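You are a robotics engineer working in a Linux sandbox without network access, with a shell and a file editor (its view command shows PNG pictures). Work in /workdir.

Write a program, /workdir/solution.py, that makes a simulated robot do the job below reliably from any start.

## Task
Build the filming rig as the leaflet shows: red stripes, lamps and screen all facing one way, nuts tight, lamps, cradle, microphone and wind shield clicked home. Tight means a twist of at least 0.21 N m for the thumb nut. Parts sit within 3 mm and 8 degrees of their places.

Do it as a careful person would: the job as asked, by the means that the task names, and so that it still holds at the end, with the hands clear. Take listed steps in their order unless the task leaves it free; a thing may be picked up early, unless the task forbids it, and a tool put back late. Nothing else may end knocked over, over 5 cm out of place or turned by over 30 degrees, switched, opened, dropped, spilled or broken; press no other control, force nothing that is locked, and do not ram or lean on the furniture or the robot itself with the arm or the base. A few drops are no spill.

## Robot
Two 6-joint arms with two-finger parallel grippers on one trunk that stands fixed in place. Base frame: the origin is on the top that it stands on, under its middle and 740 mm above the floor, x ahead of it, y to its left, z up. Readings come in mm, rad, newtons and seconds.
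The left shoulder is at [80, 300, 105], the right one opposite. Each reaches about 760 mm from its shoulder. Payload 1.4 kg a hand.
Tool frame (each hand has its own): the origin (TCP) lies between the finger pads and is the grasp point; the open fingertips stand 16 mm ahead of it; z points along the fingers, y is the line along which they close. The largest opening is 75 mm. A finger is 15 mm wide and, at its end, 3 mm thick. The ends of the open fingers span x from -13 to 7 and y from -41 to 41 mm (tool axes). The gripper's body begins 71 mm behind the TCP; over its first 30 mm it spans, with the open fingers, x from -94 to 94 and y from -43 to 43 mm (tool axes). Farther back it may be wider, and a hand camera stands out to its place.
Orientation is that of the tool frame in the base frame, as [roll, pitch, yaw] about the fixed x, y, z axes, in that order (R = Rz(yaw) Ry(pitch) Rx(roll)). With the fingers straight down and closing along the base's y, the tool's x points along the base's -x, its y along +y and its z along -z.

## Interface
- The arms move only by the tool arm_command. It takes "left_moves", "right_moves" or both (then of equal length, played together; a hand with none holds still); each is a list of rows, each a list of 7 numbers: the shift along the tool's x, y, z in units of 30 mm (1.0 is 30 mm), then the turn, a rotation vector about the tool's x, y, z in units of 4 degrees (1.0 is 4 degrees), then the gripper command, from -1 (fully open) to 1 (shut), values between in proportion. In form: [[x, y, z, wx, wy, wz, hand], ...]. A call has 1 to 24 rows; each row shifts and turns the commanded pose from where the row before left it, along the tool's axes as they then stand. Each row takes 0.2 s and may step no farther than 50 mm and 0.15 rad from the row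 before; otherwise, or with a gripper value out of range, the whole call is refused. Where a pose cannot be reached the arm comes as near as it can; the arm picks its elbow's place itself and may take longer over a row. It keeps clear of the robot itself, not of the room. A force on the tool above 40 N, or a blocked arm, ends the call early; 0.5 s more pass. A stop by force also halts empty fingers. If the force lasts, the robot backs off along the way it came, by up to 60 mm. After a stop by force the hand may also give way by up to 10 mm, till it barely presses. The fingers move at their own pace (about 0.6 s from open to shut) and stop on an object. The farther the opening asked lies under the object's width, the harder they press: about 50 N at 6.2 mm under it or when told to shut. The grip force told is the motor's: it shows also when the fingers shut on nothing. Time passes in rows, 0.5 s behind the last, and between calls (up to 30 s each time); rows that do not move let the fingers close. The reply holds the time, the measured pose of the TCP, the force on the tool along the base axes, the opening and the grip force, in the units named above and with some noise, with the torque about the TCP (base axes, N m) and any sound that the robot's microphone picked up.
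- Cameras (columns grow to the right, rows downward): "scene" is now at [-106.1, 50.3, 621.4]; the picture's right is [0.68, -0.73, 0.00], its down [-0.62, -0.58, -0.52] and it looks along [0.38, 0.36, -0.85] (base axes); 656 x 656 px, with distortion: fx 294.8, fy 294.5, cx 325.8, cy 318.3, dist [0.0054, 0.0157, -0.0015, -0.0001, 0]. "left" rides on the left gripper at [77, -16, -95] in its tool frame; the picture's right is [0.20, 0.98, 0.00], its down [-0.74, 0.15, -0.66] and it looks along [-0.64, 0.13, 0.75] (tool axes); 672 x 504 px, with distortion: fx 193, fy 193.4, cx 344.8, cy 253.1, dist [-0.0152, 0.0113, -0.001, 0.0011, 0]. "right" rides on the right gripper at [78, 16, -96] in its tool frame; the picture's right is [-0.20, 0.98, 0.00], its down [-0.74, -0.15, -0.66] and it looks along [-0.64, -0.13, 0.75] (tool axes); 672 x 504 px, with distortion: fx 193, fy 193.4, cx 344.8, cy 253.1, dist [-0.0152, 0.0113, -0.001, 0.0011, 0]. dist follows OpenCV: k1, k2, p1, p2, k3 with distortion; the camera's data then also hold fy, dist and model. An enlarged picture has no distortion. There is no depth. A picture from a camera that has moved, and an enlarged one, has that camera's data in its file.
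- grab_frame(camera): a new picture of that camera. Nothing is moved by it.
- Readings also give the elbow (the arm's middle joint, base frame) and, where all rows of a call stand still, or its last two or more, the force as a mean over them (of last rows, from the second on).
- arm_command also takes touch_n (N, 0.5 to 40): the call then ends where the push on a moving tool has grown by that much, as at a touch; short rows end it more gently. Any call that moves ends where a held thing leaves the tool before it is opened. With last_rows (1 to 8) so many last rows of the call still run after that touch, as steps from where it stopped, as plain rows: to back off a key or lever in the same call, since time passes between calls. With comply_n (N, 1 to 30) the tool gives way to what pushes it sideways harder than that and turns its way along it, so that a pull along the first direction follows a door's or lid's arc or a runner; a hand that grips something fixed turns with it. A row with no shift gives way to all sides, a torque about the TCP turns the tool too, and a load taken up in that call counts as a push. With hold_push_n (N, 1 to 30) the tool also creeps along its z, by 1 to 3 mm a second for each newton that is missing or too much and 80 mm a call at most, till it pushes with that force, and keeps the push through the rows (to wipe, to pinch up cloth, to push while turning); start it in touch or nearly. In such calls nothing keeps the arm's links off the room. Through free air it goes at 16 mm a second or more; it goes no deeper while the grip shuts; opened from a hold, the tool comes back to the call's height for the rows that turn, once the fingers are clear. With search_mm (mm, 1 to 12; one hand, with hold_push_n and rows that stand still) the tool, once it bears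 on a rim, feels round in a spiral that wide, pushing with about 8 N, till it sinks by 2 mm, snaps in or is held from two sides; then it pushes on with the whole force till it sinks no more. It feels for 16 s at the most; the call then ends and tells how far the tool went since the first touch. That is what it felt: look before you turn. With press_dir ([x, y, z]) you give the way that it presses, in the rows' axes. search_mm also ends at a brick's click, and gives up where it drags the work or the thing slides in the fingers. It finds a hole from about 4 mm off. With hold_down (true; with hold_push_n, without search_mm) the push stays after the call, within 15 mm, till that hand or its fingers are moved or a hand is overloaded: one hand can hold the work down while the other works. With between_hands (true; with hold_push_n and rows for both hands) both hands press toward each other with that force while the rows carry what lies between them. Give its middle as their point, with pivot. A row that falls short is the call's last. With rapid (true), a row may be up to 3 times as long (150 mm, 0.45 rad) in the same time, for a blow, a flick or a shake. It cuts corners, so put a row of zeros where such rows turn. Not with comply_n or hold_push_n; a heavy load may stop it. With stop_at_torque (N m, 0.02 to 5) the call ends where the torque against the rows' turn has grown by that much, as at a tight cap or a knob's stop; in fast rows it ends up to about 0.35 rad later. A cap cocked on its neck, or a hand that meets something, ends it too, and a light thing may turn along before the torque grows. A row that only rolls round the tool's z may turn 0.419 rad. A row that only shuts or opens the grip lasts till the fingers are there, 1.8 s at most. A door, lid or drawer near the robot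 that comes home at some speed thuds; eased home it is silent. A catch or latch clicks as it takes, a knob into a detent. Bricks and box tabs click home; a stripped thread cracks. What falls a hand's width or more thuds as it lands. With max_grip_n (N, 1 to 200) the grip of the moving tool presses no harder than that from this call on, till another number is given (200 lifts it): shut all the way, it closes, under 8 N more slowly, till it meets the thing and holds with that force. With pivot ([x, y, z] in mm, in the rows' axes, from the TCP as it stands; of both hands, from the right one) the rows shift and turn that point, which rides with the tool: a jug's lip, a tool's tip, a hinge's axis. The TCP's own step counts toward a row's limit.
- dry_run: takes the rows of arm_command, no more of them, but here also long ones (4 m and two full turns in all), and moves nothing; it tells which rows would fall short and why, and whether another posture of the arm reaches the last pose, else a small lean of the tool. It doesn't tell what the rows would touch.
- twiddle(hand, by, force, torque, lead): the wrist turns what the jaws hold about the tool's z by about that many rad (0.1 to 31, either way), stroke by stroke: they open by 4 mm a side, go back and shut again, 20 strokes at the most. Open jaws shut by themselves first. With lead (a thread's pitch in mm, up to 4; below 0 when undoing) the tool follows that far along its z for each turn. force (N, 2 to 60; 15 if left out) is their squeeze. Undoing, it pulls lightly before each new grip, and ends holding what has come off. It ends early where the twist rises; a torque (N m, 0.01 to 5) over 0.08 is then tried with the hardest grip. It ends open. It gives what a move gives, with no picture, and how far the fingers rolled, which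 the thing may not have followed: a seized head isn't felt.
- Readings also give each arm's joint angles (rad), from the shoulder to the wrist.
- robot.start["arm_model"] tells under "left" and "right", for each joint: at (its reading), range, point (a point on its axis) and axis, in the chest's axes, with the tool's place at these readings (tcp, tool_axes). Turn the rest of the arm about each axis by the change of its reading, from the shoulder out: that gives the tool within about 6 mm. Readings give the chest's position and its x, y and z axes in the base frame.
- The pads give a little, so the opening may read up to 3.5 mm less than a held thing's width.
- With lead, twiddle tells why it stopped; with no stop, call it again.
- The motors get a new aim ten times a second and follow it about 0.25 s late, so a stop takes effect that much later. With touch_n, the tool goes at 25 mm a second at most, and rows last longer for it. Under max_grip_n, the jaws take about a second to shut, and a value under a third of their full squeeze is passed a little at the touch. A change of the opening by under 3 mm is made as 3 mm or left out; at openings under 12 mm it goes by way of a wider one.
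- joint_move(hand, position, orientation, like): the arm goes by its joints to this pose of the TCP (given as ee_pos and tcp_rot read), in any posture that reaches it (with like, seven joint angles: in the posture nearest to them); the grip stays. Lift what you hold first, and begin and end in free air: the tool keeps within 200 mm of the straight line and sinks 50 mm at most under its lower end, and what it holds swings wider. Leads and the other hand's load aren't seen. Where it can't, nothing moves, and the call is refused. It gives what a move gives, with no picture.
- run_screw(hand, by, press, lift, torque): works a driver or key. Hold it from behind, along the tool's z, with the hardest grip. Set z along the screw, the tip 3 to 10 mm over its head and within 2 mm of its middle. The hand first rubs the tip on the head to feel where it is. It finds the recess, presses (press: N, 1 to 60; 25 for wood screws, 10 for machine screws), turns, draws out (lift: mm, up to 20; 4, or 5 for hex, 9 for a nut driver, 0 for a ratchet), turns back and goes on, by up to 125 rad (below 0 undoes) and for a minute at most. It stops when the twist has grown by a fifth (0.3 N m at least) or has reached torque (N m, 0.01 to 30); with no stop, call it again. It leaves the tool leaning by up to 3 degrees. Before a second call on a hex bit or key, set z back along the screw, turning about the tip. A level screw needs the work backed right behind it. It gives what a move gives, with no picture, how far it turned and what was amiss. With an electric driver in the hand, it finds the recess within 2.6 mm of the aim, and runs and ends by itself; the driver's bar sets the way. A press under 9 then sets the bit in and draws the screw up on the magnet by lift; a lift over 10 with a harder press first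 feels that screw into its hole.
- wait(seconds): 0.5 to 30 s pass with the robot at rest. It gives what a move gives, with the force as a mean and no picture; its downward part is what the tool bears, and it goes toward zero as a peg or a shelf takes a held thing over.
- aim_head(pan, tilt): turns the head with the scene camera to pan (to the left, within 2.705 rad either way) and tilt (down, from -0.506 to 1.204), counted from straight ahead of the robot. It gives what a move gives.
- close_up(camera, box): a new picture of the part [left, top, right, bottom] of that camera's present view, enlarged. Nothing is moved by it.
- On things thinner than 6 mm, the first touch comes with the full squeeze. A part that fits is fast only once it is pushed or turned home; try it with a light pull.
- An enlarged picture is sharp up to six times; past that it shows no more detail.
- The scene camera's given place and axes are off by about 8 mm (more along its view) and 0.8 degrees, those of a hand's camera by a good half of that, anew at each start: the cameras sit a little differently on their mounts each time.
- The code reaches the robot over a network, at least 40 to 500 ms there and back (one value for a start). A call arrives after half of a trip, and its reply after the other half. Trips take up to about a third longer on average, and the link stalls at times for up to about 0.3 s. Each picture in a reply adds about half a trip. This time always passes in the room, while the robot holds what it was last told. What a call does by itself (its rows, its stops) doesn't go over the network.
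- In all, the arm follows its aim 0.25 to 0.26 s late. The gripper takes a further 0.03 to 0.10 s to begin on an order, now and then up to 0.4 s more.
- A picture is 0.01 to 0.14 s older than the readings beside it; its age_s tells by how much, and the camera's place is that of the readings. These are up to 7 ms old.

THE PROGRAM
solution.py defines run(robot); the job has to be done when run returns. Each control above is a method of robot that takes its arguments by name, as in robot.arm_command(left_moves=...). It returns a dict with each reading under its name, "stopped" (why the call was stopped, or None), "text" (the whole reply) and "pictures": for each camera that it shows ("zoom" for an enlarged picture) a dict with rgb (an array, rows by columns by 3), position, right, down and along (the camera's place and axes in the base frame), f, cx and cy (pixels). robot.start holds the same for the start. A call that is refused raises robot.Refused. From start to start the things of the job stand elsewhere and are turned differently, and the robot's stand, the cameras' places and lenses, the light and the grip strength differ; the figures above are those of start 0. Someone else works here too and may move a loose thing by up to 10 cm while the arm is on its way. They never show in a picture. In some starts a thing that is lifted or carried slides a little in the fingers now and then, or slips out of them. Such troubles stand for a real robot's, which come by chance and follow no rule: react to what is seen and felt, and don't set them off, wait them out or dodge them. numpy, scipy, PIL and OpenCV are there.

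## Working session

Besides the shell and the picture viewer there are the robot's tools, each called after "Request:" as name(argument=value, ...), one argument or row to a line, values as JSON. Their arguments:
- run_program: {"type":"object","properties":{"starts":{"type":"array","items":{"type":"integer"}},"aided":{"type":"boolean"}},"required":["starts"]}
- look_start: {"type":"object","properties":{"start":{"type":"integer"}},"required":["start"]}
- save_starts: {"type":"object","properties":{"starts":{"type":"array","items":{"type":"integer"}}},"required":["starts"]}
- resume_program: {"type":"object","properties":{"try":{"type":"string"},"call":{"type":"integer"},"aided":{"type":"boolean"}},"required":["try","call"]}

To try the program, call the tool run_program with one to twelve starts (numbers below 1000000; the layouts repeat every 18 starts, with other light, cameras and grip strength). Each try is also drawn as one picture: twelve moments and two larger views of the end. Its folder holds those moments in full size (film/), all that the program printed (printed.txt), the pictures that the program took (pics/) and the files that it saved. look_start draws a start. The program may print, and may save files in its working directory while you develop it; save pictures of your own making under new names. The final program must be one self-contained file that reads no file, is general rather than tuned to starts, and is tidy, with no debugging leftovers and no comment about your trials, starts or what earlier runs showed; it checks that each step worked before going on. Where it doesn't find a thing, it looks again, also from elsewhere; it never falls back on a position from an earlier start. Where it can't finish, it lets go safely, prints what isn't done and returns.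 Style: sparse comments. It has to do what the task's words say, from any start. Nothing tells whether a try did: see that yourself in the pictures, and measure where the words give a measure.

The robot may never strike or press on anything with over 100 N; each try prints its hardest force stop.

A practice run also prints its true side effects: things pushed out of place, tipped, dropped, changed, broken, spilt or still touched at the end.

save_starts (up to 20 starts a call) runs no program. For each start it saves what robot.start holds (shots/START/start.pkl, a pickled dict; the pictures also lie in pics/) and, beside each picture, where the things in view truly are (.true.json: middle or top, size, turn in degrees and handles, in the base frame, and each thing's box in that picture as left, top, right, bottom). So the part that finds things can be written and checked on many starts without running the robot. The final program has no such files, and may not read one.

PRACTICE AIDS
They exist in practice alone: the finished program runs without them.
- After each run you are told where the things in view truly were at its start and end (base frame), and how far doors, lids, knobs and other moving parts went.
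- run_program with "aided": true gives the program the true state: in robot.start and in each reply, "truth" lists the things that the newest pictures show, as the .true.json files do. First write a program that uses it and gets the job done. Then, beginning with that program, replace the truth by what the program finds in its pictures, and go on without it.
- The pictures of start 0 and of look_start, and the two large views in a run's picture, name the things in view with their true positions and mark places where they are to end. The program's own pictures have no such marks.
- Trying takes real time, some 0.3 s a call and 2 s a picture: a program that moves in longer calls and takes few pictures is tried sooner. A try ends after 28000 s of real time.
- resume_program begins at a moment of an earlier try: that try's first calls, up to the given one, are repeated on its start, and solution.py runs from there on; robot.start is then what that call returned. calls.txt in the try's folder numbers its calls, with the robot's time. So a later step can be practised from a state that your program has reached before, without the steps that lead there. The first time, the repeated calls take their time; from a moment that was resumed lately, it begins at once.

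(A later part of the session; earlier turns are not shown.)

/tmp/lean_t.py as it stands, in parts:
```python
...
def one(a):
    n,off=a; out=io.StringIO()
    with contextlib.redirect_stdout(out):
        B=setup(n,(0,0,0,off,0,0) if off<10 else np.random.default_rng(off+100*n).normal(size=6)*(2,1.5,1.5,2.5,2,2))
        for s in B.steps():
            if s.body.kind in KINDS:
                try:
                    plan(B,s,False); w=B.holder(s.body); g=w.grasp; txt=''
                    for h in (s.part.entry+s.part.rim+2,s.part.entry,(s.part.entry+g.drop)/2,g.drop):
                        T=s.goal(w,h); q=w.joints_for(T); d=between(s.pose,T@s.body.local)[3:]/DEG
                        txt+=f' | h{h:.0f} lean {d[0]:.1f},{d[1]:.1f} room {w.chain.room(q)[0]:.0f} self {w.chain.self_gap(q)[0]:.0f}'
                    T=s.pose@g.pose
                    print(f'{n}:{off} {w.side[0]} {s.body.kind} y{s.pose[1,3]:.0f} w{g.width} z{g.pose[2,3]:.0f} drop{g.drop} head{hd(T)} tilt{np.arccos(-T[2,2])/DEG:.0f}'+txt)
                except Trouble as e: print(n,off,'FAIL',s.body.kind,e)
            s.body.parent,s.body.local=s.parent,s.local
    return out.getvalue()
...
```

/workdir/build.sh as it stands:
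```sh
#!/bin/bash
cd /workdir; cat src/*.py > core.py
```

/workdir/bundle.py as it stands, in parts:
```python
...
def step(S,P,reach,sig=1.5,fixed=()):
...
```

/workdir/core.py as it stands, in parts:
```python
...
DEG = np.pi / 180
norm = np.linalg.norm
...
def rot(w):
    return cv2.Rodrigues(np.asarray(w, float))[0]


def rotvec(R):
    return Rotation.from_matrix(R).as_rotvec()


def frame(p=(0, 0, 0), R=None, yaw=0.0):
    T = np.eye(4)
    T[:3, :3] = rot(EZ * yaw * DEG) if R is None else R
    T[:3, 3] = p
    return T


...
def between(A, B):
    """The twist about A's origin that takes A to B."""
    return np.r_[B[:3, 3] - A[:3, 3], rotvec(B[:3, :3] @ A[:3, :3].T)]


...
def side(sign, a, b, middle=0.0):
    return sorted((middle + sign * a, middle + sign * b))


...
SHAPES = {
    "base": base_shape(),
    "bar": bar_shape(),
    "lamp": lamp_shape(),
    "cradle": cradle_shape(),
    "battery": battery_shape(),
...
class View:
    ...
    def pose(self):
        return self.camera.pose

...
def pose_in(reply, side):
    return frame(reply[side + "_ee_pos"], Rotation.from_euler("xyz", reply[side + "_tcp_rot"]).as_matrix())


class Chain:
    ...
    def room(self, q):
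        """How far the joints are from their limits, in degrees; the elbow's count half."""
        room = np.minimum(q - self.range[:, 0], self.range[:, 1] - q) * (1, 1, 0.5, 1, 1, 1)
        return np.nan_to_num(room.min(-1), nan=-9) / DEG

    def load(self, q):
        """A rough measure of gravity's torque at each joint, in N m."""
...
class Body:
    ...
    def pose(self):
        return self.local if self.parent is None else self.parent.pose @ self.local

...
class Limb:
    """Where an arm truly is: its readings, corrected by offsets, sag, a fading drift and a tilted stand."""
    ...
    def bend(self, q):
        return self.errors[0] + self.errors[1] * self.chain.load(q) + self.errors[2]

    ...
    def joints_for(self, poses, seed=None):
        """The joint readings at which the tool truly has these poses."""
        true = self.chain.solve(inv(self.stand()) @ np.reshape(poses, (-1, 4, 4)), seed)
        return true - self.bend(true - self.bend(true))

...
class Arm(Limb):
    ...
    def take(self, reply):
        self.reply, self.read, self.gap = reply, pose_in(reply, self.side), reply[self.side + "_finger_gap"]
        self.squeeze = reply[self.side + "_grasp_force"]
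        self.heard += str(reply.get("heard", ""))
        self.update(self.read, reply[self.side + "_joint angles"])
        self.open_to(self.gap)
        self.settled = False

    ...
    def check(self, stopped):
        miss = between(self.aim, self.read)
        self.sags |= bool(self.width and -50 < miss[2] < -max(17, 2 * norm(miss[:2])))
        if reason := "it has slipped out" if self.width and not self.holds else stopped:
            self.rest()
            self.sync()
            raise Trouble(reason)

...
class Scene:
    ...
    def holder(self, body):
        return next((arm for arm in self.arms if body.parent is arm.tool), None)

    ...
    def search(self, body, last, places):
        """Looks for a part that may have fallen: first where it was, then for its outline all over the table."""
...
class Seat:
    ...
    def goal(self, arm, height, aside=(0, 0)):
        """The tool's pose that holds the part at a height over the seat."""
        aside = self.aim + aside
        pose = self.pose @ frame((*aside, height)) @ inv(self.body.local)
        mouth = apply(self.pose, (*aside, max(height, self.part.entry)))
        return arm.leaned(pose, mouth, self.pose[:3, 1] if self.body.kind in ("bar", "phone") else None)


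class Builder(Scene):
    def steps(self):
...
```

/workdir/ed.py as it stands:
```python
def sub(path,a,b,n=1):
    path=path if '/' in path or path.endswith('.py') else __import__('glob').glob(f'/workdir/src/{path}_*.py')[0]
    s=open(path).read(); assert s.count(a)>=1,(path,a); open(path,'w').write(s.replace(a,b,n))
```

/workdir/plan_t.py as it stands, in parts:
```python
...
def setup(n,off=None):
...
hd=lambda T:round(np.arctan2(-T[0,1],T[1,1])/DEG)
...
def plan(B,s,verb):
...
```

```bash
cd /workdir && cat > /tmp/offs.py <<'E'
import sys,glob; sys.path.insert(0,'/workdir')
from dev import *
o=pickle.load(open('/tmp/knee.pkl','rb'))
class U(pickle.Unpickler):
    def persistent_load(s,k): return None if k=='robot' else SHAPES[k]
for d in sorted({x[2] for x in o}):
    if d<'027': continue
    cks=sorted(glob.glob(f'runs/{d}/ck*.pkl'))
    try: B=U(open(cks[-1],'rb')).load()
    except Exception as e: print(d,'no ck',type(e)); continue
    v=[x for x in o if x[2]==d and x[0][3]>86.3]
    txt=''
    if v:
        a=np.array([(x[0][3],x[1][3],x[1][4],x[1][5],(x[1]*DEG+B.left.bend(x[1]*DEG))[3]/DEG) for x in v])
        k=(a[:,1]-a[:,0].clip(0,88)).argmin()
        txt=f'n {len(v)} max read {a[:,1].max():.1f} max true {a[:,4].max():.1f} | worst: cmd {a[k,0]:.1f} read {a[k,1]:.1f} J5 {a[k,2]:.0f} J6 {a[k,3]:.0f} true {a[k,4]:.1f}'
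    print(d,(B.left.errors[0]/DEG).round(1),txt)
E
python3 /tmp/offs.py
```

```text
027_start15 [ 0.   0.3 -0.8  0.2  0.7 -5. ] n 10 max read 87.1 max true 87.4 | worst: cmd 88.2 read 87.1 J5 89 J6 65 true 87.4
027_start17 [ 0.   0.5 -0.2  1.  -1.2 -1.9] n 19 max read 87.7 max true 89.0 | worst: cmd 86.6 read 86.2 J5 76 J6 -43 true 87.5
027_start18 [ 0.  -0.4 -0.6 -4.2 -2.9  1.1] n 9 max read 87.0 max true 82.8 | worst: cmd 88.0 read 87.0 J5 92 J6 46 true 82.6
027_start19 [ 0.   0.5 -0.8  2.6 -2.5 -4.6] n 10 max read 87.0 max true 89.8 | worst: cmd 86.7 read 86.2 J5 100 J6 36 true 88.9
027_start21 [ 0.   0.5 -1.4  0.4 -1.6  2.9] n 4 max read 86.4 max true 87.0 | worst: cmd 86.7 read 86.3 J5 74 J6 -61 true 86.9
027_start23 [ 0.   0.4 -0.7  1.7  2.4  0.6] n 6 max read 87.0 max true 89.0 | worst: cmd 87.2 read 86.8 J5 67 J6 -62 true 88.9
028_start36 [ 0.  -0.4 -0.7 -4.2 -2.9  1. ] n 14 max read 87.4 max true 83.6 | worst: cmd 87.6 read 86.6 J5 92 J6 47 true 82.3
028_start37 [ 0.   0.6 -0.7  2.6 -2.6 -4.7] n 16 max read 88.1 max true 91.2 | worst: cmd 86.3 read 85.8 J5 93 J6 63 true 88.5
028_start38 [ 0.   0.2 -0.5  5.2 -0.6  0.9] n 24 max read 87.3 max true 93.1 | worst: cmd 87.7 read 84.3 J5 85 J6 -35 true 89.9
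028_start39 [ 0.   0.4 -0.8  0.2 -1.8  2.9] n 16 max read 87.0 max true 87.4 | worst: cmd 86.4 read 85.5 J5 93 J6 1 true 85.8
028_start40 [ 0.   0.6 -0.8 -2.2 -0.1 -0.7] n 17 max read 87.4 max true 85.5 | worst: cmd 87.4 read 86.7 J5 90 J6 58 true 84.7
028_start41 [ 0.   0.5 -0.8  1.7  2.3  0.5] n 13 max read 87.6 max true 89.5 | worst: cmd 87.2 read 86.8 J5 66 J6 -61 true 88.6
028_start42 [ 0.   0.3  0.4 -2.4  0.5 -2.3] n 12 max read 87.3 max true 85.3 | worst: cmd 87.6 read 86.6 J5 90 J6 48 true 84.3
028_start44 [ 0.   0.6 -1.2  4.   0.8 -0.5] n 8 max read 87.3 max true 91.5 | worst: cmd 86.4 read 86.0 J5 90 J6 59 true 90.1
028_start47 [ 0.   0.2 -0.5 -0.7  0.9 -1.9] n 9 max read 87.4 max true 87.1 | worst: cmd 86.9 read 86.7 J5 64 J6 -59 true 86.3
028_start48 [0.  0.2 0.1 1.9 1.7 1.3] n 10 max read 87.7 max true 89.9 | worst: cmd 86.9 read 86.6 J5 88 J6 67 true 88.7
028_start49 [ 0.   0.5 -0.5  0.4 -1.6 -0.1] n 18 max read 87.8 max true 88.5 | worst: cmd 87.6 read 87.0 J5 92 J6 56 true 87.5
028_start52 [ 0.   0.4 -0.6  1.3 -0.  -0.4] n 12 max read 87.1 max true 88.7 | worst: cmd 87.2 read 86.7 J5 68 J6 -67 true 88.3
029_start54 [ 0.  -0.3 -0.3 -4.4 -2.9  1. ] n 6 max read 87.2 max true 82.9 | worst: cmd 87.8 read 87.2 J5 91 J6 46 true 82.9
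029_start55 [ 0.   0.5 -0.1  2.4 -2.6 -4.9] n 1 max read 86.0 max true 88.6 | worst: cmd 86.5 read 86.0 J5 93 J6 64 true 88.6
029_start56 [ 0.   0.1 -0.6  5.1 -0.6  0.8] n 2 max read 87.1 max true 92.5 | worst: cmd 86.5 read 85.3 J5 89 J6 55 true 90.8
029_start57 [ 0.   0.5 -0.5  0.4 -1.6  3.1] 
029_start58 [ 0.   0.4 -0.  -2.2 -0.  -0.6] n 4 max read 86.7 max true 84.8 | worst: cmd 87.4 read 86.7 J5 88 J6 57 true 84.6
029_start61 [ 0.   0.4  0.1  2.   2.1 -1.4] n 1 max read 87.1 max true 89.3 | worst: cmd 87.1 read 87.1 J5 88 J6 71 true 89.3
029_start62 [ 0.   0.6 -0.4  3.8  0.8 -0.4] n 1 max read 84.2 max true 88.1 | worst: cmd 86.9 read 84.2 J5 88 J6 6 true 88.1
029_start63 [ 0.   0.6  0.1  0.5 -1.1  3. ] n 4 max read 87.5 max true 88.2 | worst: cmd 87.7 read 87.3 J5 92 J6 -72 true 88.0
029_start64 [ 0.   0.3  0.2 -1.1  0.2  0.4] n 5 max read 86.5 max true 85.6 | worst: cmd 87.2 read 86.4 J5 90 J6 -64 true 85.4
029_start66 [0.  0.1 0.1 2.  1.8 1.2] 
029_start68 [ 0.   0.8  0.9  0.6  0.6 -0. ] n 7 max read 87.9 max true 88.8 | worst: cmd 87.2 read 86.7 J5 63 J6 80 true 88.0
029_start69 [ 0.   0.2  0.   0.2  0.8 -4.8] 
031_start1001 [ 0.   0.1 -0.5 -0.7  0.8 -1.9] n 18 max read 87.4 max true 86.9 | worst: cmd 86.4 read 85.8 J5 119 J6 62 true 85.3
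031_start1002 [0.  0.1 0.  1.8 1.7 1.5] n 13 max read 87.0 max true 89.2 | worst: cmd 86.4 read 85.9 J5 85 J6 -41 true 87.9
031_start1004 [ 0.   1.  -0.8  0.9  0.5  0. ] n 13 max read 87.7 max true 89.0 | worst: cmd 86.8 read 86.2 J5 90 J6 -36 true 87.2
031_start1007 [ 0.   0.6 -0.3  1.  -1.3 -2. ] n 15 max read 87.6 max true 88.8 | worst: cmd 86.4 read 85.8 J5 72 J6 -44 true 87.1
038_start2014 [ 0.   0.1 -0.9  1.  -0.  -0.4] n 1 max read 86.7 max true 88.0 | worst: cmd 87.0 read 86.7 J5 96 J6 32 true 88.0
038_start2016 [ 0.  -0.6 -1.7 -4.2 -3.1  1. ] n 3 max read 87.1 max true 83.0 | worst: cmd 87.8 read 87.1 J5 90 J6 45 true 83.0
038_start2018 [ 0.  -0.  -0.3  5.3 -0.6  0.8] n 14 max read 87.5 max true 93.1 | worst: cmd 88.0 read 85.5 J5 80 J6 -38 true 91.3
038_start2033 [ 0.   0.4 -0.5  1.  -1.3 -2.1] n 12 max read 87.7 max true 89.0 | worst: cmd 86.4 read 86.1 J5 94 J6 41 true 87.4
038_start2036 [ 0.  -0.1  0.1  5.2 -0.6  0.8] n 22 max read 87.5 max true 93.1 | worst: cmd 88.3 read 84.6 J5 81 J6 -37 true 90.4
038_start2037 [ 0.   0.3 -1.3  0.2 -1.7  2.6] n 4 max read 86.4 max true 86.5 | worst: cmd 87.0 read 86.4 J5 92 J6 43 true 86.4
038_start2054 [ 0.   0.2 -0.1  5.  -0.2  0.8] n 33 max read 86.8 max true 92.3 | worst: cmd 88.0 read 85.5 J5 77 J6 -41 true 91.0
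```

```bash
cd /workdir && cp -r src old/src_038 && python3 - <<'E'
from ed import sub
import re,glob
for f in ('55','65','68'):
    p=glob.glob(f'src/{f}*')[0]; s=open(p).read()
    s=s.replace('self.chain.room(','self.room(').replace('arm.chain.room(','arm.room('); open(p,'w').write(s)
sub('50','''    def stand(self):
''','''    def room(self, q):
        """How far the joints are from their limits, and the hand from folding against the forearm, in degrees."""
        true = (q + self.bend(q)) / DEG
        return np.fmin(self.chain.room(q), 87 + np.abs(true[..., 5]) / 14 - true[..., 3])

    def stand(self):
''')
sub('55','''    def rows(self, poses):
        """The rows that lead the command through some poses."""
''','''    def rows(self, poses):
        """The rows that lead the command through some poses, each with the pose at which it ends."""
''')
sub('55','''                yield [float(v) for v in (*step[:3, 3] / 30, *rotvec(step[:3, :3]) / (4 * DEG), self.hand)]
''','''                yield [float(v) for v in (*step[:3, 3] / 30, *rotvec(step[:3, :3]) / (4 * DEG), self.hand)], b

    def send(self, steps, **options):
        """Runs some rows. One that falls short is the last to run, and the command stays at its pose."""
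        rows, ends = zip(*steps)
        self.take(self.robot.arm_command(**{self.side + "_moves": list(rows)}, **options))
        short = re.search(r"out of reach.*?row (\\d+)", self.reply["text"])
        self.aim = ends[int(short[1]) - 1 if short else -1]
        return not short
''')
sub('55','''        rows, self.aim = list(self.rows(poses)), [self.aim, *poses][-1]
        for i in range(0, len(rows), 24):
            try:
                self.take(self.robot.arm_command(**{self.side + "_moves": rows[i:i + 24]}, **options))
                cut_short = "out of reach" in self.reply["text"]
                self.check(self.reply["stopped"] or cut_short and "a pose is out of reach")
            except self.robot.Refused as refusal:
''','''        steps = list(self.rows(poses))
        for i in range(0, len(steps), 24):
            try:
                if not self.send(steps[i:i + 24], **options) and not self.reply["stopped"]:
                    self.send(self.rows([self.read]))
                    self.check("a pose is out of reach")
                self.check(self.reply["stopped"])
            except self.robot.Refused as refusal:
''')
sub('10','from contextlib','import re\nfrom contextlib')
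E
./build.sh; grep -n "\.room(" core.py | cut -c1-150; sed -i 's/w\.chain\.room/w.room/g' plan_t.py /tmp/lean_t.py; grep -n "def play" -A22 core.py
```

```text
672:        return np.fmin(self.chain.room(q), 87 + np.abs(true[..., 5]) / 14 - true[..., 3])
1046:        if self.room(end) < 0:
1076:        rooms = self.room(self.joints_for(poses))
1111:        backs = [[b] for b in backs[self.room(backs) > 1]]
1117:            found = found[(self.room(found) > 1) & (self.chain.self_gap(found) > 4)]
1405:        room, gap = arm.room(q), np.nan_to_num(arm.chain.self_gap(q), nan=-99).min(1)
1840:        costs = np.where((arm.room(q) > 3) & (arm.chain.self_gap(q) > 10), costs, np.inf)
952:    def play(self, postures, **options):
953-        """Runs through postures. Rows that end far above a sagging tool count as blocked, so it goes by the joints."""
954-        poses = [twisted(T, self.trim, T[:3, 3]) for T in self.chain.forward(np.reshape(postures, (-1, 6)))[0]]
955-        while self.sags and not options and poses and self.command(poses[:4][-1]):
956-            self.check(self.reply["stopped"])
957-            poses = poses[4:]
958-        steps = list(self.rows(poses))
959-        for i in range(0, len(steps), 24):
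960-            try:
961-                if not self.send(steps[i:i + 24], **options) and not self.reply["stopped"]:
962-                    self.send(self.rows([self.read]))
963-                    self.check("a pose is out of reach")
964-                self.check(self.reply["stopped"])
965-            except self.robot.Refused as refusal:
966-                self.check(f"refused: {refusal}")
967-
968-    def check(self, stopped):
969-        miss = between(self.aim, self.read)
970-        self.sags |= bool(self.width and -50 < miss[2] < -max(17, 2 * norm(miss[:2])))
971-        if reason := "it has slipped out" if self.width and not self.holds else stopped:
972-            self.rest()
973-            self.sync()
974-            raise Trouble(reason)
```

```bash
cd /workdir && python3 - <<'E'
import sys,pickle,numpy as np
from core import *
np.set_printoptions(precision=1,suppress=True,linewidth=200)
for d,a,b in (('038_start2037',255,264),('038_start2016',246,253),('029_start57',63,70)):
    start,log=pickle.load(open(f'runs/{d}/log.pkl','rb')); print(d); t=0
    for i,(k,kw,r) in enumerate(log,1):
        if a<=i<=b and 'left_ee_pos' in r:
            ex=[l for l in r['text'].split('\n') if l and not l.startswith(('left_','right_','chest','head','time','left joints','right joints','truth'))]
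            rows=kw.get('left_moves'); s=''
            if rows is not None:
                T=frame()
                for row in rows: T=T@frame(np.array(row[:3])*30,rot(np.array(row[3:6])*4*DEG))
                s=f'n{len(rows)} sum {pose_in(r,"left")[:3,:3]@T[:3,3]}'
            print(i,k,s,'dt %.1f'%(r['time_s']-t),r['left_ee_pos'],r['left_force'],r['stopped'],ex)
        t=r.get('time_s',t)
E
```

```text
038_start2037
255 arm_command n4 sum [ -0.1   0.2 -10.4] dt 1.5 [206.1, 267.0, 160.1] [0.5, 0.3, 0.2] None []
256 arm_command n4 sum [-34.3  12.2 -32.8] dt 1.4 [203.4, 266.1, 153.7] [0.3, -1.2, 10.2] None []
257 arm_command n2 sum [-14.7   5.3 -16. ] dt 1.0 [201.8, 266.5, 150.8] [0.9, -3.3, 15.5] None []
258 arm_command n2 sum [-14.8   5.4 -13.5] dt 1.0 [200.3, 267.0, 147.9] [-0.8, -5.2, 23.3] None ['heard: snap']
259 arm_command n8 sum [ 50.  -17.1  65.2] dt 0.8 [200.8, 267.0, 148.0] [-2.3, -3.0, 23.0] None ["left hand out of reach, approached as far as the arm can: row 1 (row 1: the arm would meet the robot's body; short by 7.0 mm and 0.035 rad)"]
260 arm_command n1 sum [ 0. -0. -0.] dt 1.1 [178.7, 273.3, 119.3] [1.6, -2.0, 7.5] None []
261 arm_command n9 sum [-0.8 -1.1 49. ] dt 2.3 [138.1, 291.6, 143.6] [-1.4, -0.4, -2.7] None ['left hand out of reach, approached as far as the arm can: row 8 (row 8: joint 4 at its end (1 is at the shoulder); short by 4.0 mm and 0.0 rad)']
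262 joint_move  dt 0.8 [138.2, 292.1, 143.5] [0.5, 0.7, 0.0] None []
263 joint_move  dt 1.8 [138.1, 292.1, 143.5] [0.4, -0.5, 0.7] None []
264 arm_command n7 sum [-5.1  1.5 64.2] dt 2.0 [154.1, 281.7, 203.6] [0.1, 1.6, -1.3] None []
038_start2016
246 arm_command n5 sum [ -0.1  -0.4 -10.9] dt 1.7 [209.9, 273.9, 152.3] [-0.1, -2.2, 0.9] None []
247 arm_command n5 sum [-38.8  13.1 -29.5] dt 1.7 [207.4, 275.4, 148.7] [0.9, -3.1, 11.5] None []
248 arm_command n2 sum [-16.7   5.9 -14.8] dt 1.1 [206.6, 276.4, 145.7] [1.5, 0.4, 15.2] None []
249 arm_command n2 sum [-16.6   5.8 -12.9] dt 1.3 [206.8, 277.9, 145.1] [0.1, -4.7, 22.8] None ["left hand out of reach, approached as far as the arm can: row 2 (row 2: the arm would meet the robot's body; short by 7.0 mm and 0.035 rad)", 'heard: snap']
250 joint_move  dt 0.9 [210.6, 275.2, 150.5] [-2.1, 0.5, 3.2] None []
251 arm_command n1 sum [0. 0. 0.] dt 1.2 [208.8, 275.8, 148.7] [0.6, 0.6, -0.5] None []
252 arm_command n7 sum [ 2.  -1.6 38.2] dt 2.1 [209.5, 275.6, 182.5] [0.1, 0.1, -1.9] None []
253 wait  dt 1.2 [209.5, 275.6, 182.5] [-0.1, 0.1, 0.1] None []
029_start57
64 joint_move  dt 10.1 [499.1, 542.6, 204.2] [0.1, -0.3, -0.2] None []
65 arm_command n24 sum [-24.8  78.9 -16.9] dt 1.3 [471.3, 524.7, 140.9] [4.5, 2.7, 1.8] None ['left hand out of reach, approached as far as the arm can: row 3 (row 3: joint 4 at its end (1 is at the shoulder); short by 19.0 mm and 0.105 rad)']
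66 arm_command n6 sum [-18.    7.    5.9] dt 1.1 [465.3, 525.5, 141.0] [-1.1, -1.1, -0.7] None ['left hand out of reach, approached as far as the arm can: row 2 (row 2: joint 4 at its end (1 is at the shoulder); short by 5.0 mm and 0.07 rad)']
67 wait  dt 1.1 [465.3, 525.5, 141.2] [-0.7, -0.7, -0.9] None []
68 joint_move  dt 1.8 [487.4, 631.4, 206.8] [2.0, 1.2, 1.8] None []
69 arm_command n24 sum [ -16.  -270.2   41.8] dt 1.7 [473.6, 601.5, 185.6] [-1.1, -1.5, -0.5] None ['left hand out of reach, approached as far as the arm can: row 5 (row 5: joint 4 at its end (1 is at the shoulder); short by 5.0 mm and 0.087 rad)']
70 arm_command n4 sum [-47.1  41.    0.5] dt 1.5 [419.7, 630.5, 178.3] [4.8, 3.1, 3.1] None []
```

```bash
cd /workdir && cat > /tmp/plan_cmp.py <<'E'
import sys;sys.path.insert(0,'/workdir')
from plan_t import *
import multiprocessing as mp, io, contextlib
OFF={0:(-.4,-.6,-4.2,-2.9,1),1:(.5,-.7,2.6,-2.6,-4.7),2:(0,-.3,5.3,-.6,.8),3:(.4,-.8,.3,-1.7,2.9),4:(.5,-.5,-2.2,0,-.7),5:(.5,-.8,1.7,2.3,.5),6:(.3,.4,-2.4,.5,-2.3),7:(.4,.1,2,2.1,-1.4),8:(.6,-.8,4,.8,-.5),9:(.6,.1,.5,-1.1,3),10:(.3,.2,-1.1,.2,.4),11:(.2,-.5,-.7,.9,-1.9),12:(.2,.1,1.9,1.7,1.3),13:(.5,-.5,.4,-1.6,-.1),14:(.9,0,.8,.5,0),15:(.3,-.5,.2,.7,-5),16:(.3,-.7,1.2,0,-.4),17:(.5,-.3,1,-1.2,-2)}
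new=Limb.room
def one(a):
    n,off=a; res=[]
    for mode in (0,1):
        Limb.room=new if mode else (lambda s,q:s.chain.room(q))
        B=setup(n,(0,*OFF[n]) if off is None else (0,0,0,off,0,0)); lines=[]
        for s in B.steps():
            out=io.StringIO()
            try:
                with contextlib.redirect_stdout(out): plan(B,s,False)
                w=B.holder(s.body); g=w.grasp; txt=''
                for h in (s.part.entry+s.part.rim+2,s.part.entry,g.drop):
                    T=s.goal(w,h); q=w.joints_for(T); d=between(s.pose,T@s.body.local)[3:]/DEG
                    txt+=f' | h{h:.0f} lean {norm(d):.1f} room {new(w,q)[0]:.0f}'
                T=s.pose@g.pose
                lines.append(f'{w.side[0]}{out.getvalue().count("take")} {s.body.kind} w{g.width} at{g.pose[:3,3].round()} drop{g.drop} head{hd(T)} tilt{np.arccos(-T[2,2])/DEG:.0f}'+txt)
            except Trouble as e: lines.append(f'FAIL {s.body.kind} {e}')
            s.body.parent,s.body.local=s.parent,s.local
        res.append(lines)
    txt=f'layout {n} off {off} base {B.base.pose[:2,3].round()}\n'
    for a,b in zip(*res):
        if a!=b or 'FAIL' in b: txt+=f'   old {a}\n   new {b}\n'
    return txt
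if __name__=='__main__':
    jobs=[(int(x.split(':')[0]),int(x.split(':')[1]) if ':' in x else None) for x in sys.argv[1:]]
    with mp.Pool(2) as p:
        for t in p.imap(one,jobs): print(t,end='',flush=True)
E
time OMP_NUM_THREADS=1 python3 /tmp/plan_cmp.py 2 8 1 5 7 12 0 3 14 17
```

```text
layout 2 off None base [240. 300.]
   old l0 tube w21.8 at[ 0. -0. 50.] drop0 head0 tilt15 | h112 lean 0.0 room 8 | h110 lean 0.0 room 9 | h0 lean 0.0 room 17
   new l0 tube w21.8 at[-0. -0. 50.] drop0 head0 tilt20 | h112 lean 0.0 room 11 | h110 lean 0.0 room 11 | h0 lean 0.0 room 16
   old l0 tube w21.8 at[ 0.  0. 50.] drop0 head60 tilt15 | h112 lean 0.0 room 8 | h110 lean 0.0 room 8 | h0 lean 0.0 room 18
   new l0 tube w21.8 at[-0. -0. 50.] drop0 head60 tilt20 | h112 lean 0.0 room 10 | h110 lean 0.0 room 11 | h0 lean 0.0 room 16
   old l0 nut w29 at[ 0.  0. 19.] drop8 head-30 tilt0 | h18 lean 0.0 room 5 | h16 lean 0.0 room 6 | h8 lean 0.0 room 8
   new l0 nut w29 at[ 0. -0. 19.] drop8 head0 tilt10 | h18 lean 0.0 room 12 | h16 lean 0.0 room 12 | h8 lean 0.0 room 14
   old l0 nut w29 at[ 0.  0. 19.] drop8 head30 tilt0 | h18 lean 0.0 room 5 | h16 lean 0.0 room 6 | h8 lean 0.0 room 8
   new l0 nut w29 at[-0.  0. 19.] drop8 head0 tilt10 | h18 lean 0.0 room 12 | h16 lean 0.0 room 12 | h8 lean 0.0 room 14
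   old l0 lamp w53.6 at[ 0.  0. 52.] drop0 head0 tilt5 | h14 lean 0.0 room 8 | h12 lean 0.0 room 9 | h0 lean 0.0 room 11
   new l0 lamp w53.6 at[-0.  0. 52.] drop0 head0 tilt10 | h14 lean 0.0 room 11 | h12 lean 0.0 room 11 | h0 lean 0.0 room 14
   old l0 lamp w53.6 at[ 0.  0. 52.] drop0 head0 tilt5 | h14 lean 0.0 room 8 | h12 lean 0.0 room 9 | h0 lean 0.0 room 11
   new l0 lamp w53.6 at[-0.  0. 52.] drop0 head0 tilt10 | h14 lean 0.0 room 11 | h12 lean 0.0 room 11 | h0 lean 0.0 room 14
   old l0 battery w35.6 at[-1.  0. 51.] drop11 head0 tilt10 | h40 lean 2.5 room -1 | h28 lean 0.0 room -0 | h11 lean 0.0 room 3
   new l0 battery w35.6 at[-1.  0. 51.] drop11 head0 tilt20 | h40 lean 0.5 room 2 | h28 lean 0.0 room 4 | h11 lean 0.0 room 7
   old l0 battery w11.7 at[-0.  0. 52.] drop11 head-90 tilt10 | h40 lean 1.5 room -2 | h28 lean 0.0 room -0 | h11 lean 0.0 room 3
   new l0 battery w35.6 at[-1.  0. 51.] drop11 head0 tilt20 | h40 lean 0.5 room 2 | h28 lean 0.0 room 4 | h11 lean 0.0 room 7
   old l0 filter w45.6 at[-2.  0. 55.] drop15 head0 tilt20 | h48 lean 0.0 room 3 | h46 lean 0.0 room 3 | h15 lean 0.0 room 10
   new l0 filter w45.6 at[-2.  0. 55.] drop15 head0 tilt25 | h48 lean 0.0 room 6 | h46 lean 0.0 room 6 | h15 lean 0.0 room 13
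   old l0 filter w45.6 at[-2.  0. 55.] drop15 head0 tilt20 | h48 lean 0.0 room 3 | h46 lean 0.0 room 3 | h15 lean 0.0 room 10
   new l0 filter w45.6 at[-2.  0. 55.] drop15 head0 tilt25 | h48 lean 0.0 room 6 | h46 lean 0.0 room 6 | h15 lean 0.0 room 13
   old l0 phone w8.4 at[-0. 45. 42.] drop0 head90 tilt10 | h36 lean 10.0 room -0 | h19 lean 4.0 room -0 | h0 lean 0.0 room 2
   new l0 phone w8.4 at[-0. 58. 42.] drop0 head90 tilt15 | h36 lean 10.0 room 2 | h19 lean 4.5 room 2 | h0 lean 0.0 room 3
layout 8 off None base [240. 400.]
   old l0 nut w29 at[ 0.  0. 19.] drop8 head0 tilt5 | h18 lean 0.0 room 7 | h16 lean 0.0 room 8 | h8 lean 0.0 room 10
   new l0 nut w29 at[ 0. -0. 19.] drop8 head30 tilt10 | h18 lean 0.0 room 10 | h16 lean 0.0 room 11 | h8 lean 0.0 room 12
   old l0 cradle w19.6 at[ 0.  0. 34.] drop0 head90 tilt5 | h14 lean 0.0 room 11 | h12 lean 0.0 room 11 | h0 lean 0.0 room 14
   new l0 cradle w19.6 at[-0.  0. 34.] drop0 head90 tilt10 | h14 lean 0.0 room 12 | h12 lean 0.0 room 13 | h0 lean 0.0 room 15
   old l0 lamp w53.6 at[ 0.  0. 52.] drop0 head0 tilt0 | h14 lean 0.0 room 7 | h12 lean 0.0 room 7 | h0 lean 0.0 room 10
   new l0 lamp w53.6 at[ 0.  0. 52.] drop0 head0 tilt5 | h14 lean 0.0 room 10 | h12 lean 0.0 room 10 | h0 lean 0.0 room 13
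   old l0 lamp w53.6 at[-0.  0. 52.] drop0 head0 tilt10 | h14 lean 0.0 room 7 | h12 lean 0.0 room 7 | h0 lean 0.0 room 10
   new l0 lamp w53.6 at[-0.  0. 52.] drop0 head0 tilt20 | h14 lean 0.0 room 12 | h12 lean 0.0 room 13 | h0 lean 0.0 room 15
   old l0 battery w35.6 at[-1.  0. 51.] drop11 head0 tilt15 | h40 lean 1.0 room 1 | h28 lean 0.0 room 3 | h11 lean 0.0 room 7
   new l0 battery w35.6 at[-1.  0. 51.] drop11 head0 tilt15 | h40 lean 1.5 room 2 | h28 lean 0.0 room 3 | h11 lean 0.0 room 7
   old l0 filter w45.6 at[-2.  0. 55.] drop15 head0 tilt30 | h48 lean 0.0 room 8 | h46 lean 0.0 room 8 | h15 lean 0.0 room 14
   new l0 filter w45.6 at[-2.  0. 55.] drop15 head0 tilt35 | h48 lean 0.0 room 11 | h46 lean 0.0 room 11 | h15 lean 0.0 room 17
   old l0 phone w8.4 at[ 0.  0. 56.] drop0 head90 tilt25 | h36 lean 3.0 room 1 | h19 lean 0.0 room 2 | h0 lean 0.0 room 6
   new l0 phone w8.4 at[ 0.  0. 56.] drop0 head90 tilt25 | h36 lean 4.0 room 2 | h19 lean 0.0 room 2 | h0 lean 0.0 room 6
layout 1 off None base [240. 400.]
   old l0 lamp w53.6 at[ 0.  0. 52.] drop0 head0 tilt15 | h14 lean 0.0 room 10 | h12 lean 0.0 room 10 | h0 lean 0.0 room 12
   new l0 lamp w53.6 at[-0.  0. 52.] drop0 head0 tilt20 | h14 lean 0.0 room 12 | h12 lean 0.0 room 13 | h0 lean 0.0 room 15
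   old l0 filter w45.6 at[-2.  0. 55.] drop15 head0 tilt30 | h48 lean 0.0 room 8 | h46 lean 0.0 room 8 | h15 lean 0.0 room 14
   new l0 filter w45.6 at[-2.  0. 55.] drop15 head0 tilt35 | h48 lean 0.0 room 11 | h46 lean 0.0 room 12 | h15 lean 0.0 room 17
layout 5 off None base [240. 400.]
   old l0 remote w29.5 at[ 0.  0. 19.] drop0 head-90 tilt10 | h8 lean 0.0 room 8 | h6 lean 0.0 room 8 | h0 lean 0.0 room 8
   new l0 remote w29.5 at[ 0.  0. 19.] drop0 head-90 tilt0 | h8 lean 0.0 room 2 | h6 lean 0.0 room 2 | h0 lean 0.0 room 2
   old l0 nut w29 at[ 0. -0. 19.] drop8 head30 tilt10 | h18 lean 0.0 room 10 | h16 lean 0.0 room 11 | h8 lean 0.0 room 12
   new l0 nut w29 at[ 0. -0. 19.] drop8 head30 tilt15 | h18 lean 0.0 room 13 | h16 lean 0.0 room 13 | h8 lean 0.0 room 15
   old l0 lamp w53.6 at[ 0.  0. 52.] drop0 head0 tilt15 | h14 lean 0.0 room 10 | h12 lean 0.0 room 10 | h0 lean 0.0 room 12
   new l0 lamp w53.6 at[-0.  0. 52.] drop0 head0 tilt20 | h14 lean 0.0 room 12 | h12 lean 0.0 room 13 | h0 lean 0.0 room 15
layout 7 off None base [240. 300.]
   old l0 nut w29 at[ 0.  0. 19.] drop8 head-30 tilt5 | h18 lean 0.0 room 8 | h16 lean 0.0 room 9 | h8 lean 0.0 room 11
   new l0 nut w29 at[ 0. -0. 19.] drop8 head0 tilt10 | h18 lean 0.0 room 12 | h16 lean 0.0 room 12 | h8 lean 0.0 room 14
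   old l0 nut w29 at[ 0.  0. 19.] drop8 head30 tilt5 | h18 lean 0.0 room 8 | h16 lean 0.0 room 9 | h8 lean 0.0 room 11
   new l0 nut w29 at[ 0. -0. 19.] drop8 head60 tilt10 | h18 lean 0.0 room 12 | h16 lean 0.0 room 12 | h8 lean 0.0 room 14
   old l0 cradle w59.8 at[-7.  0. 69.] drop0 head0 tilt20 | h14 lean 0.0 room 7 | h12 lean 0.0 room 7 | h0 lean 0.0 room 10
   new l0 cradle w19.6 at[ 0.  0. 34.] drop0 head90 tilt0 | h14 lean 0.0 room 4 | h12 lean 0.0 room 4 | h0 lean 0.0 room 7
   old r1 phone w8.4 at[  0. -58.  56.] drop0 head90 tilt60 | h36 lean 0.0 room 22 | h19 lean 0.0 room 24 | h0 lean 0.0 room 26
   new r1 phone w8.4 at[ -0. -58.  56.] drop0 head90 tilt50 | h36 lean 0.0 room 9 | h19 lean 0.0 room 13 | h0 lean 0.0 room 17
layout 12 off None base [240. 300.]
   old l0 nut w29 at[ 0.  0. 19.] drop8 head-30 tilt5 | h18 lean 0.0 room 8 | h16 lean 0.0 room 9 | h8 lean 0.0 room 11
   new l0 nut w29 at[ 0. -0. 19.] drop8 head0 tilt10 | h18 lean 0.0 room 12 | h16 lean 0.0 room 12 | h8 lean 0.0 room 14
layout 0 off None base [240. 400.]
layout 3 off None base [240. 400.]
   old l0 filter w45.6 at[-2.  0. 48.] drop15 head0 tilt15 | h48 lean 3.5 room 1 | h46 lean 2.5 room 1 | h15 lean 0.0 room 6
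   new l0 filter w45.6 at[-2.  0. 48.] drop15 head0 tilt15 | h48 lean 4.0 room 2 | h46 lean 3.5 room 2 | h15 lean 0.0 room 6
layout 14 off None base [240. 300.]
   old l0 nut w29 at[ 0.  0. 19.] drop8 head-30 tilt10 | h18 lean 0.0 room 11 | h16 lean 0.0 room 12 | h8 lean 0.0 room 14
   new l0 nut w29 at[ 0.  0. 19.] drop8 head0 tilt10 | h18 lean 0.0 room 12 | h16 lean 0.0 room 12 | h8 lean 0.0 room 14
   old l0 nut w29 at[-0.  0. 19.] drop8 head30 tilt10 | h18 lean 0.0 room 11 | h16 lean 0.0 room 12 | h8 lean 0.0 room 14
   new l0 nut w29 at[-0.  0. 19.] drop8 head0 tilt10 | h18 lean 0.0 room 12 | h16 lean 0.0 room 12 | h8 lean 0.0 room 14
layout 17 off None base [240. 300.]
   old l0 nut w29 at[ 0.  0. 19.] drop8 head-30 tilt5 | h18 lean 0.0 room 8 | h16 lean 0.0 room 9 | h8 lean 0.0 room 11
   new l0 nut w29 at[ 0.  0. 19.] drop8 head-60 tilt5 | h18 lean 0.0 room 9 | h16 lean 0.0 room 10 | h8 lean 0.0 room 12
   old l0 nut w29 at[ 0. -0. 19.] drop8 head30 tilt10 | h18 lean 0.0 room 11 | h16 lean 0.0 room 12 | h8 lean 0.0 room 14
   new l0 nut w29 at[ 0. -0. 19.] drop8 head0 tilt10 | h18 lean 0.0 room 12 | h16 lean 0.0 room 12 | h8 lean 0.0 room 14
real	0m32.394s
user	1m2.527s
sys	0m0.203s
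```

```bash
cd /workdir && python3 - <<'E'
from ed import sub
sub('65','''        room = room.min(1)
        cost = (12 - room).clip(0) / 4 + (2 - room).clip(0) + (20 - gap).clip(0) / 10 + np.abs(q[..., 5]).max(1) ** 2 / 3
        cost += np.abs(q[:, 0, 4] - np.pi / 2)
''','''        cost = (12 - arm.chain.room(q).min(1)).clip(0) / 4 + (2 - room.min(1)).clip(0) + (20 - gap).clip(0) / 10
        cost += np.abs(q[..., 5]).max(1) ** 2 / 3 + np.abs(q[:, 0, 4] - np.pi / 2)
''')
E
./build.sh; time OMP_NUM_THREADS=1 python3 /tmp/plan_cmp.py $(seq 0 17)
```

```text
layout 0 off None base [240. 400.]
layout 1 off None base [240. 400.]
layout 2 off None base [240. 300.]
   old l0 battery w35.6 at[-1.  0. 51.] drop11 head0 tilt10 | h40 lean 2.5 room -1 | h28 lean 0.0 room -0 | h11 lean 0.0 room 3
   new l0 battery w35.6 at[-1.  0. 51.] drop11 head0 tilt20 | h40 lean 0.5 room 2 | h28 lean 0.0 room 4 | h11 lean 0.0 room 7
   old l0 battery w11.7 at[-0.  0. 52.] drop11 head-90 tilt10 | h40 lean 1.5 room -2 | h28 lean 0.0 room -0 | h11 lean 0.0 room 3
   new l0 battery w35.6 at[-1.  0. 51.] drop11 head0 tilt20 | h40 lean 0.5 room 2 | h28 lean 0.0 room 4 | h11 lean 0.0 room 7
   old l0 phone w8.4 at[-0. 45. 42.] drop0 head90 tilt10 | h36 lean 10.0 room -0 | h19 lean 4.0 room -0 | h0 lean 0.0 room 2
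   new l0 phone w8.4 at[-0. 58. 42.] drop0 head90 tilt15 | h36 lean 10.0 room 2 | h19 lean 4.5 room 2 | h0 lean 0.0 room 3
layout 3 off None base [240. 400.]
   old l0 filter w45.6 at[-2.  0. 48.] drop15 head0 tilt15 | h48 lean 3.5 room 1 | h46 lean 2.5 room 1 | h15 lean 0.0 room 6
   new l0 filter w45.6 at[-2.  0. 48.] drop15 head0 tilt15 | h48 lean 4.0 room 2 | h46 lean 3.5 room 2 | h15 lean 0.0 room 6
layout 4 off None base [240. 350.]
layout 5 off None base [240. 400.]
layout 6 off None base [240. 400.]
layout 7 off None base [240. 300.]
layout 8 off None base [240. 400.]
   old l0 battery w35.6 at[-1.  0. 51.] drop11 head0 tilt15 | h40 lean 1.0 room 1 | h28 lean 0.0 room 3 | h11 lean 0.0 room 7
   new l0 battery w35.6 at[-1.  0. 51.] drop11 head0 tilt15 | h40 lean 1.5 room 2 | h28 lean 0.0 room 3 | h11 lean 0.0 room 7
   old l0 phone w8.4 at[ 0.  0. 56.] drop0 head90 tilt25 | h36 lean 3.0 room 1 | h19 lean 0.0 room 2 | h0 lean 0.0 room 6
   new l0 phone w8.4 at[-0. 20. 56.] drop0 head90 tilt20 | h36 lean 3.0 room 2 | h19 lean 0.0 room 3 | h0 lean 0.0 room 7
layout 9 off None base [240. 300.]
layout 10 off None base [240. 300.]
layout 11 off None base [240. 400.]
layout 12 off None base [240. 300.]
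layout 13 off None base [240. 350.]
layout 14 off None base [240. 300.]
layout 15 off None base [240. 300.]
layout 16 off None base [240. 400.]
layout 17 off None base [240. 300.]
real	1m0.389s
user	1m53.707s
sys	0m0.228s
```

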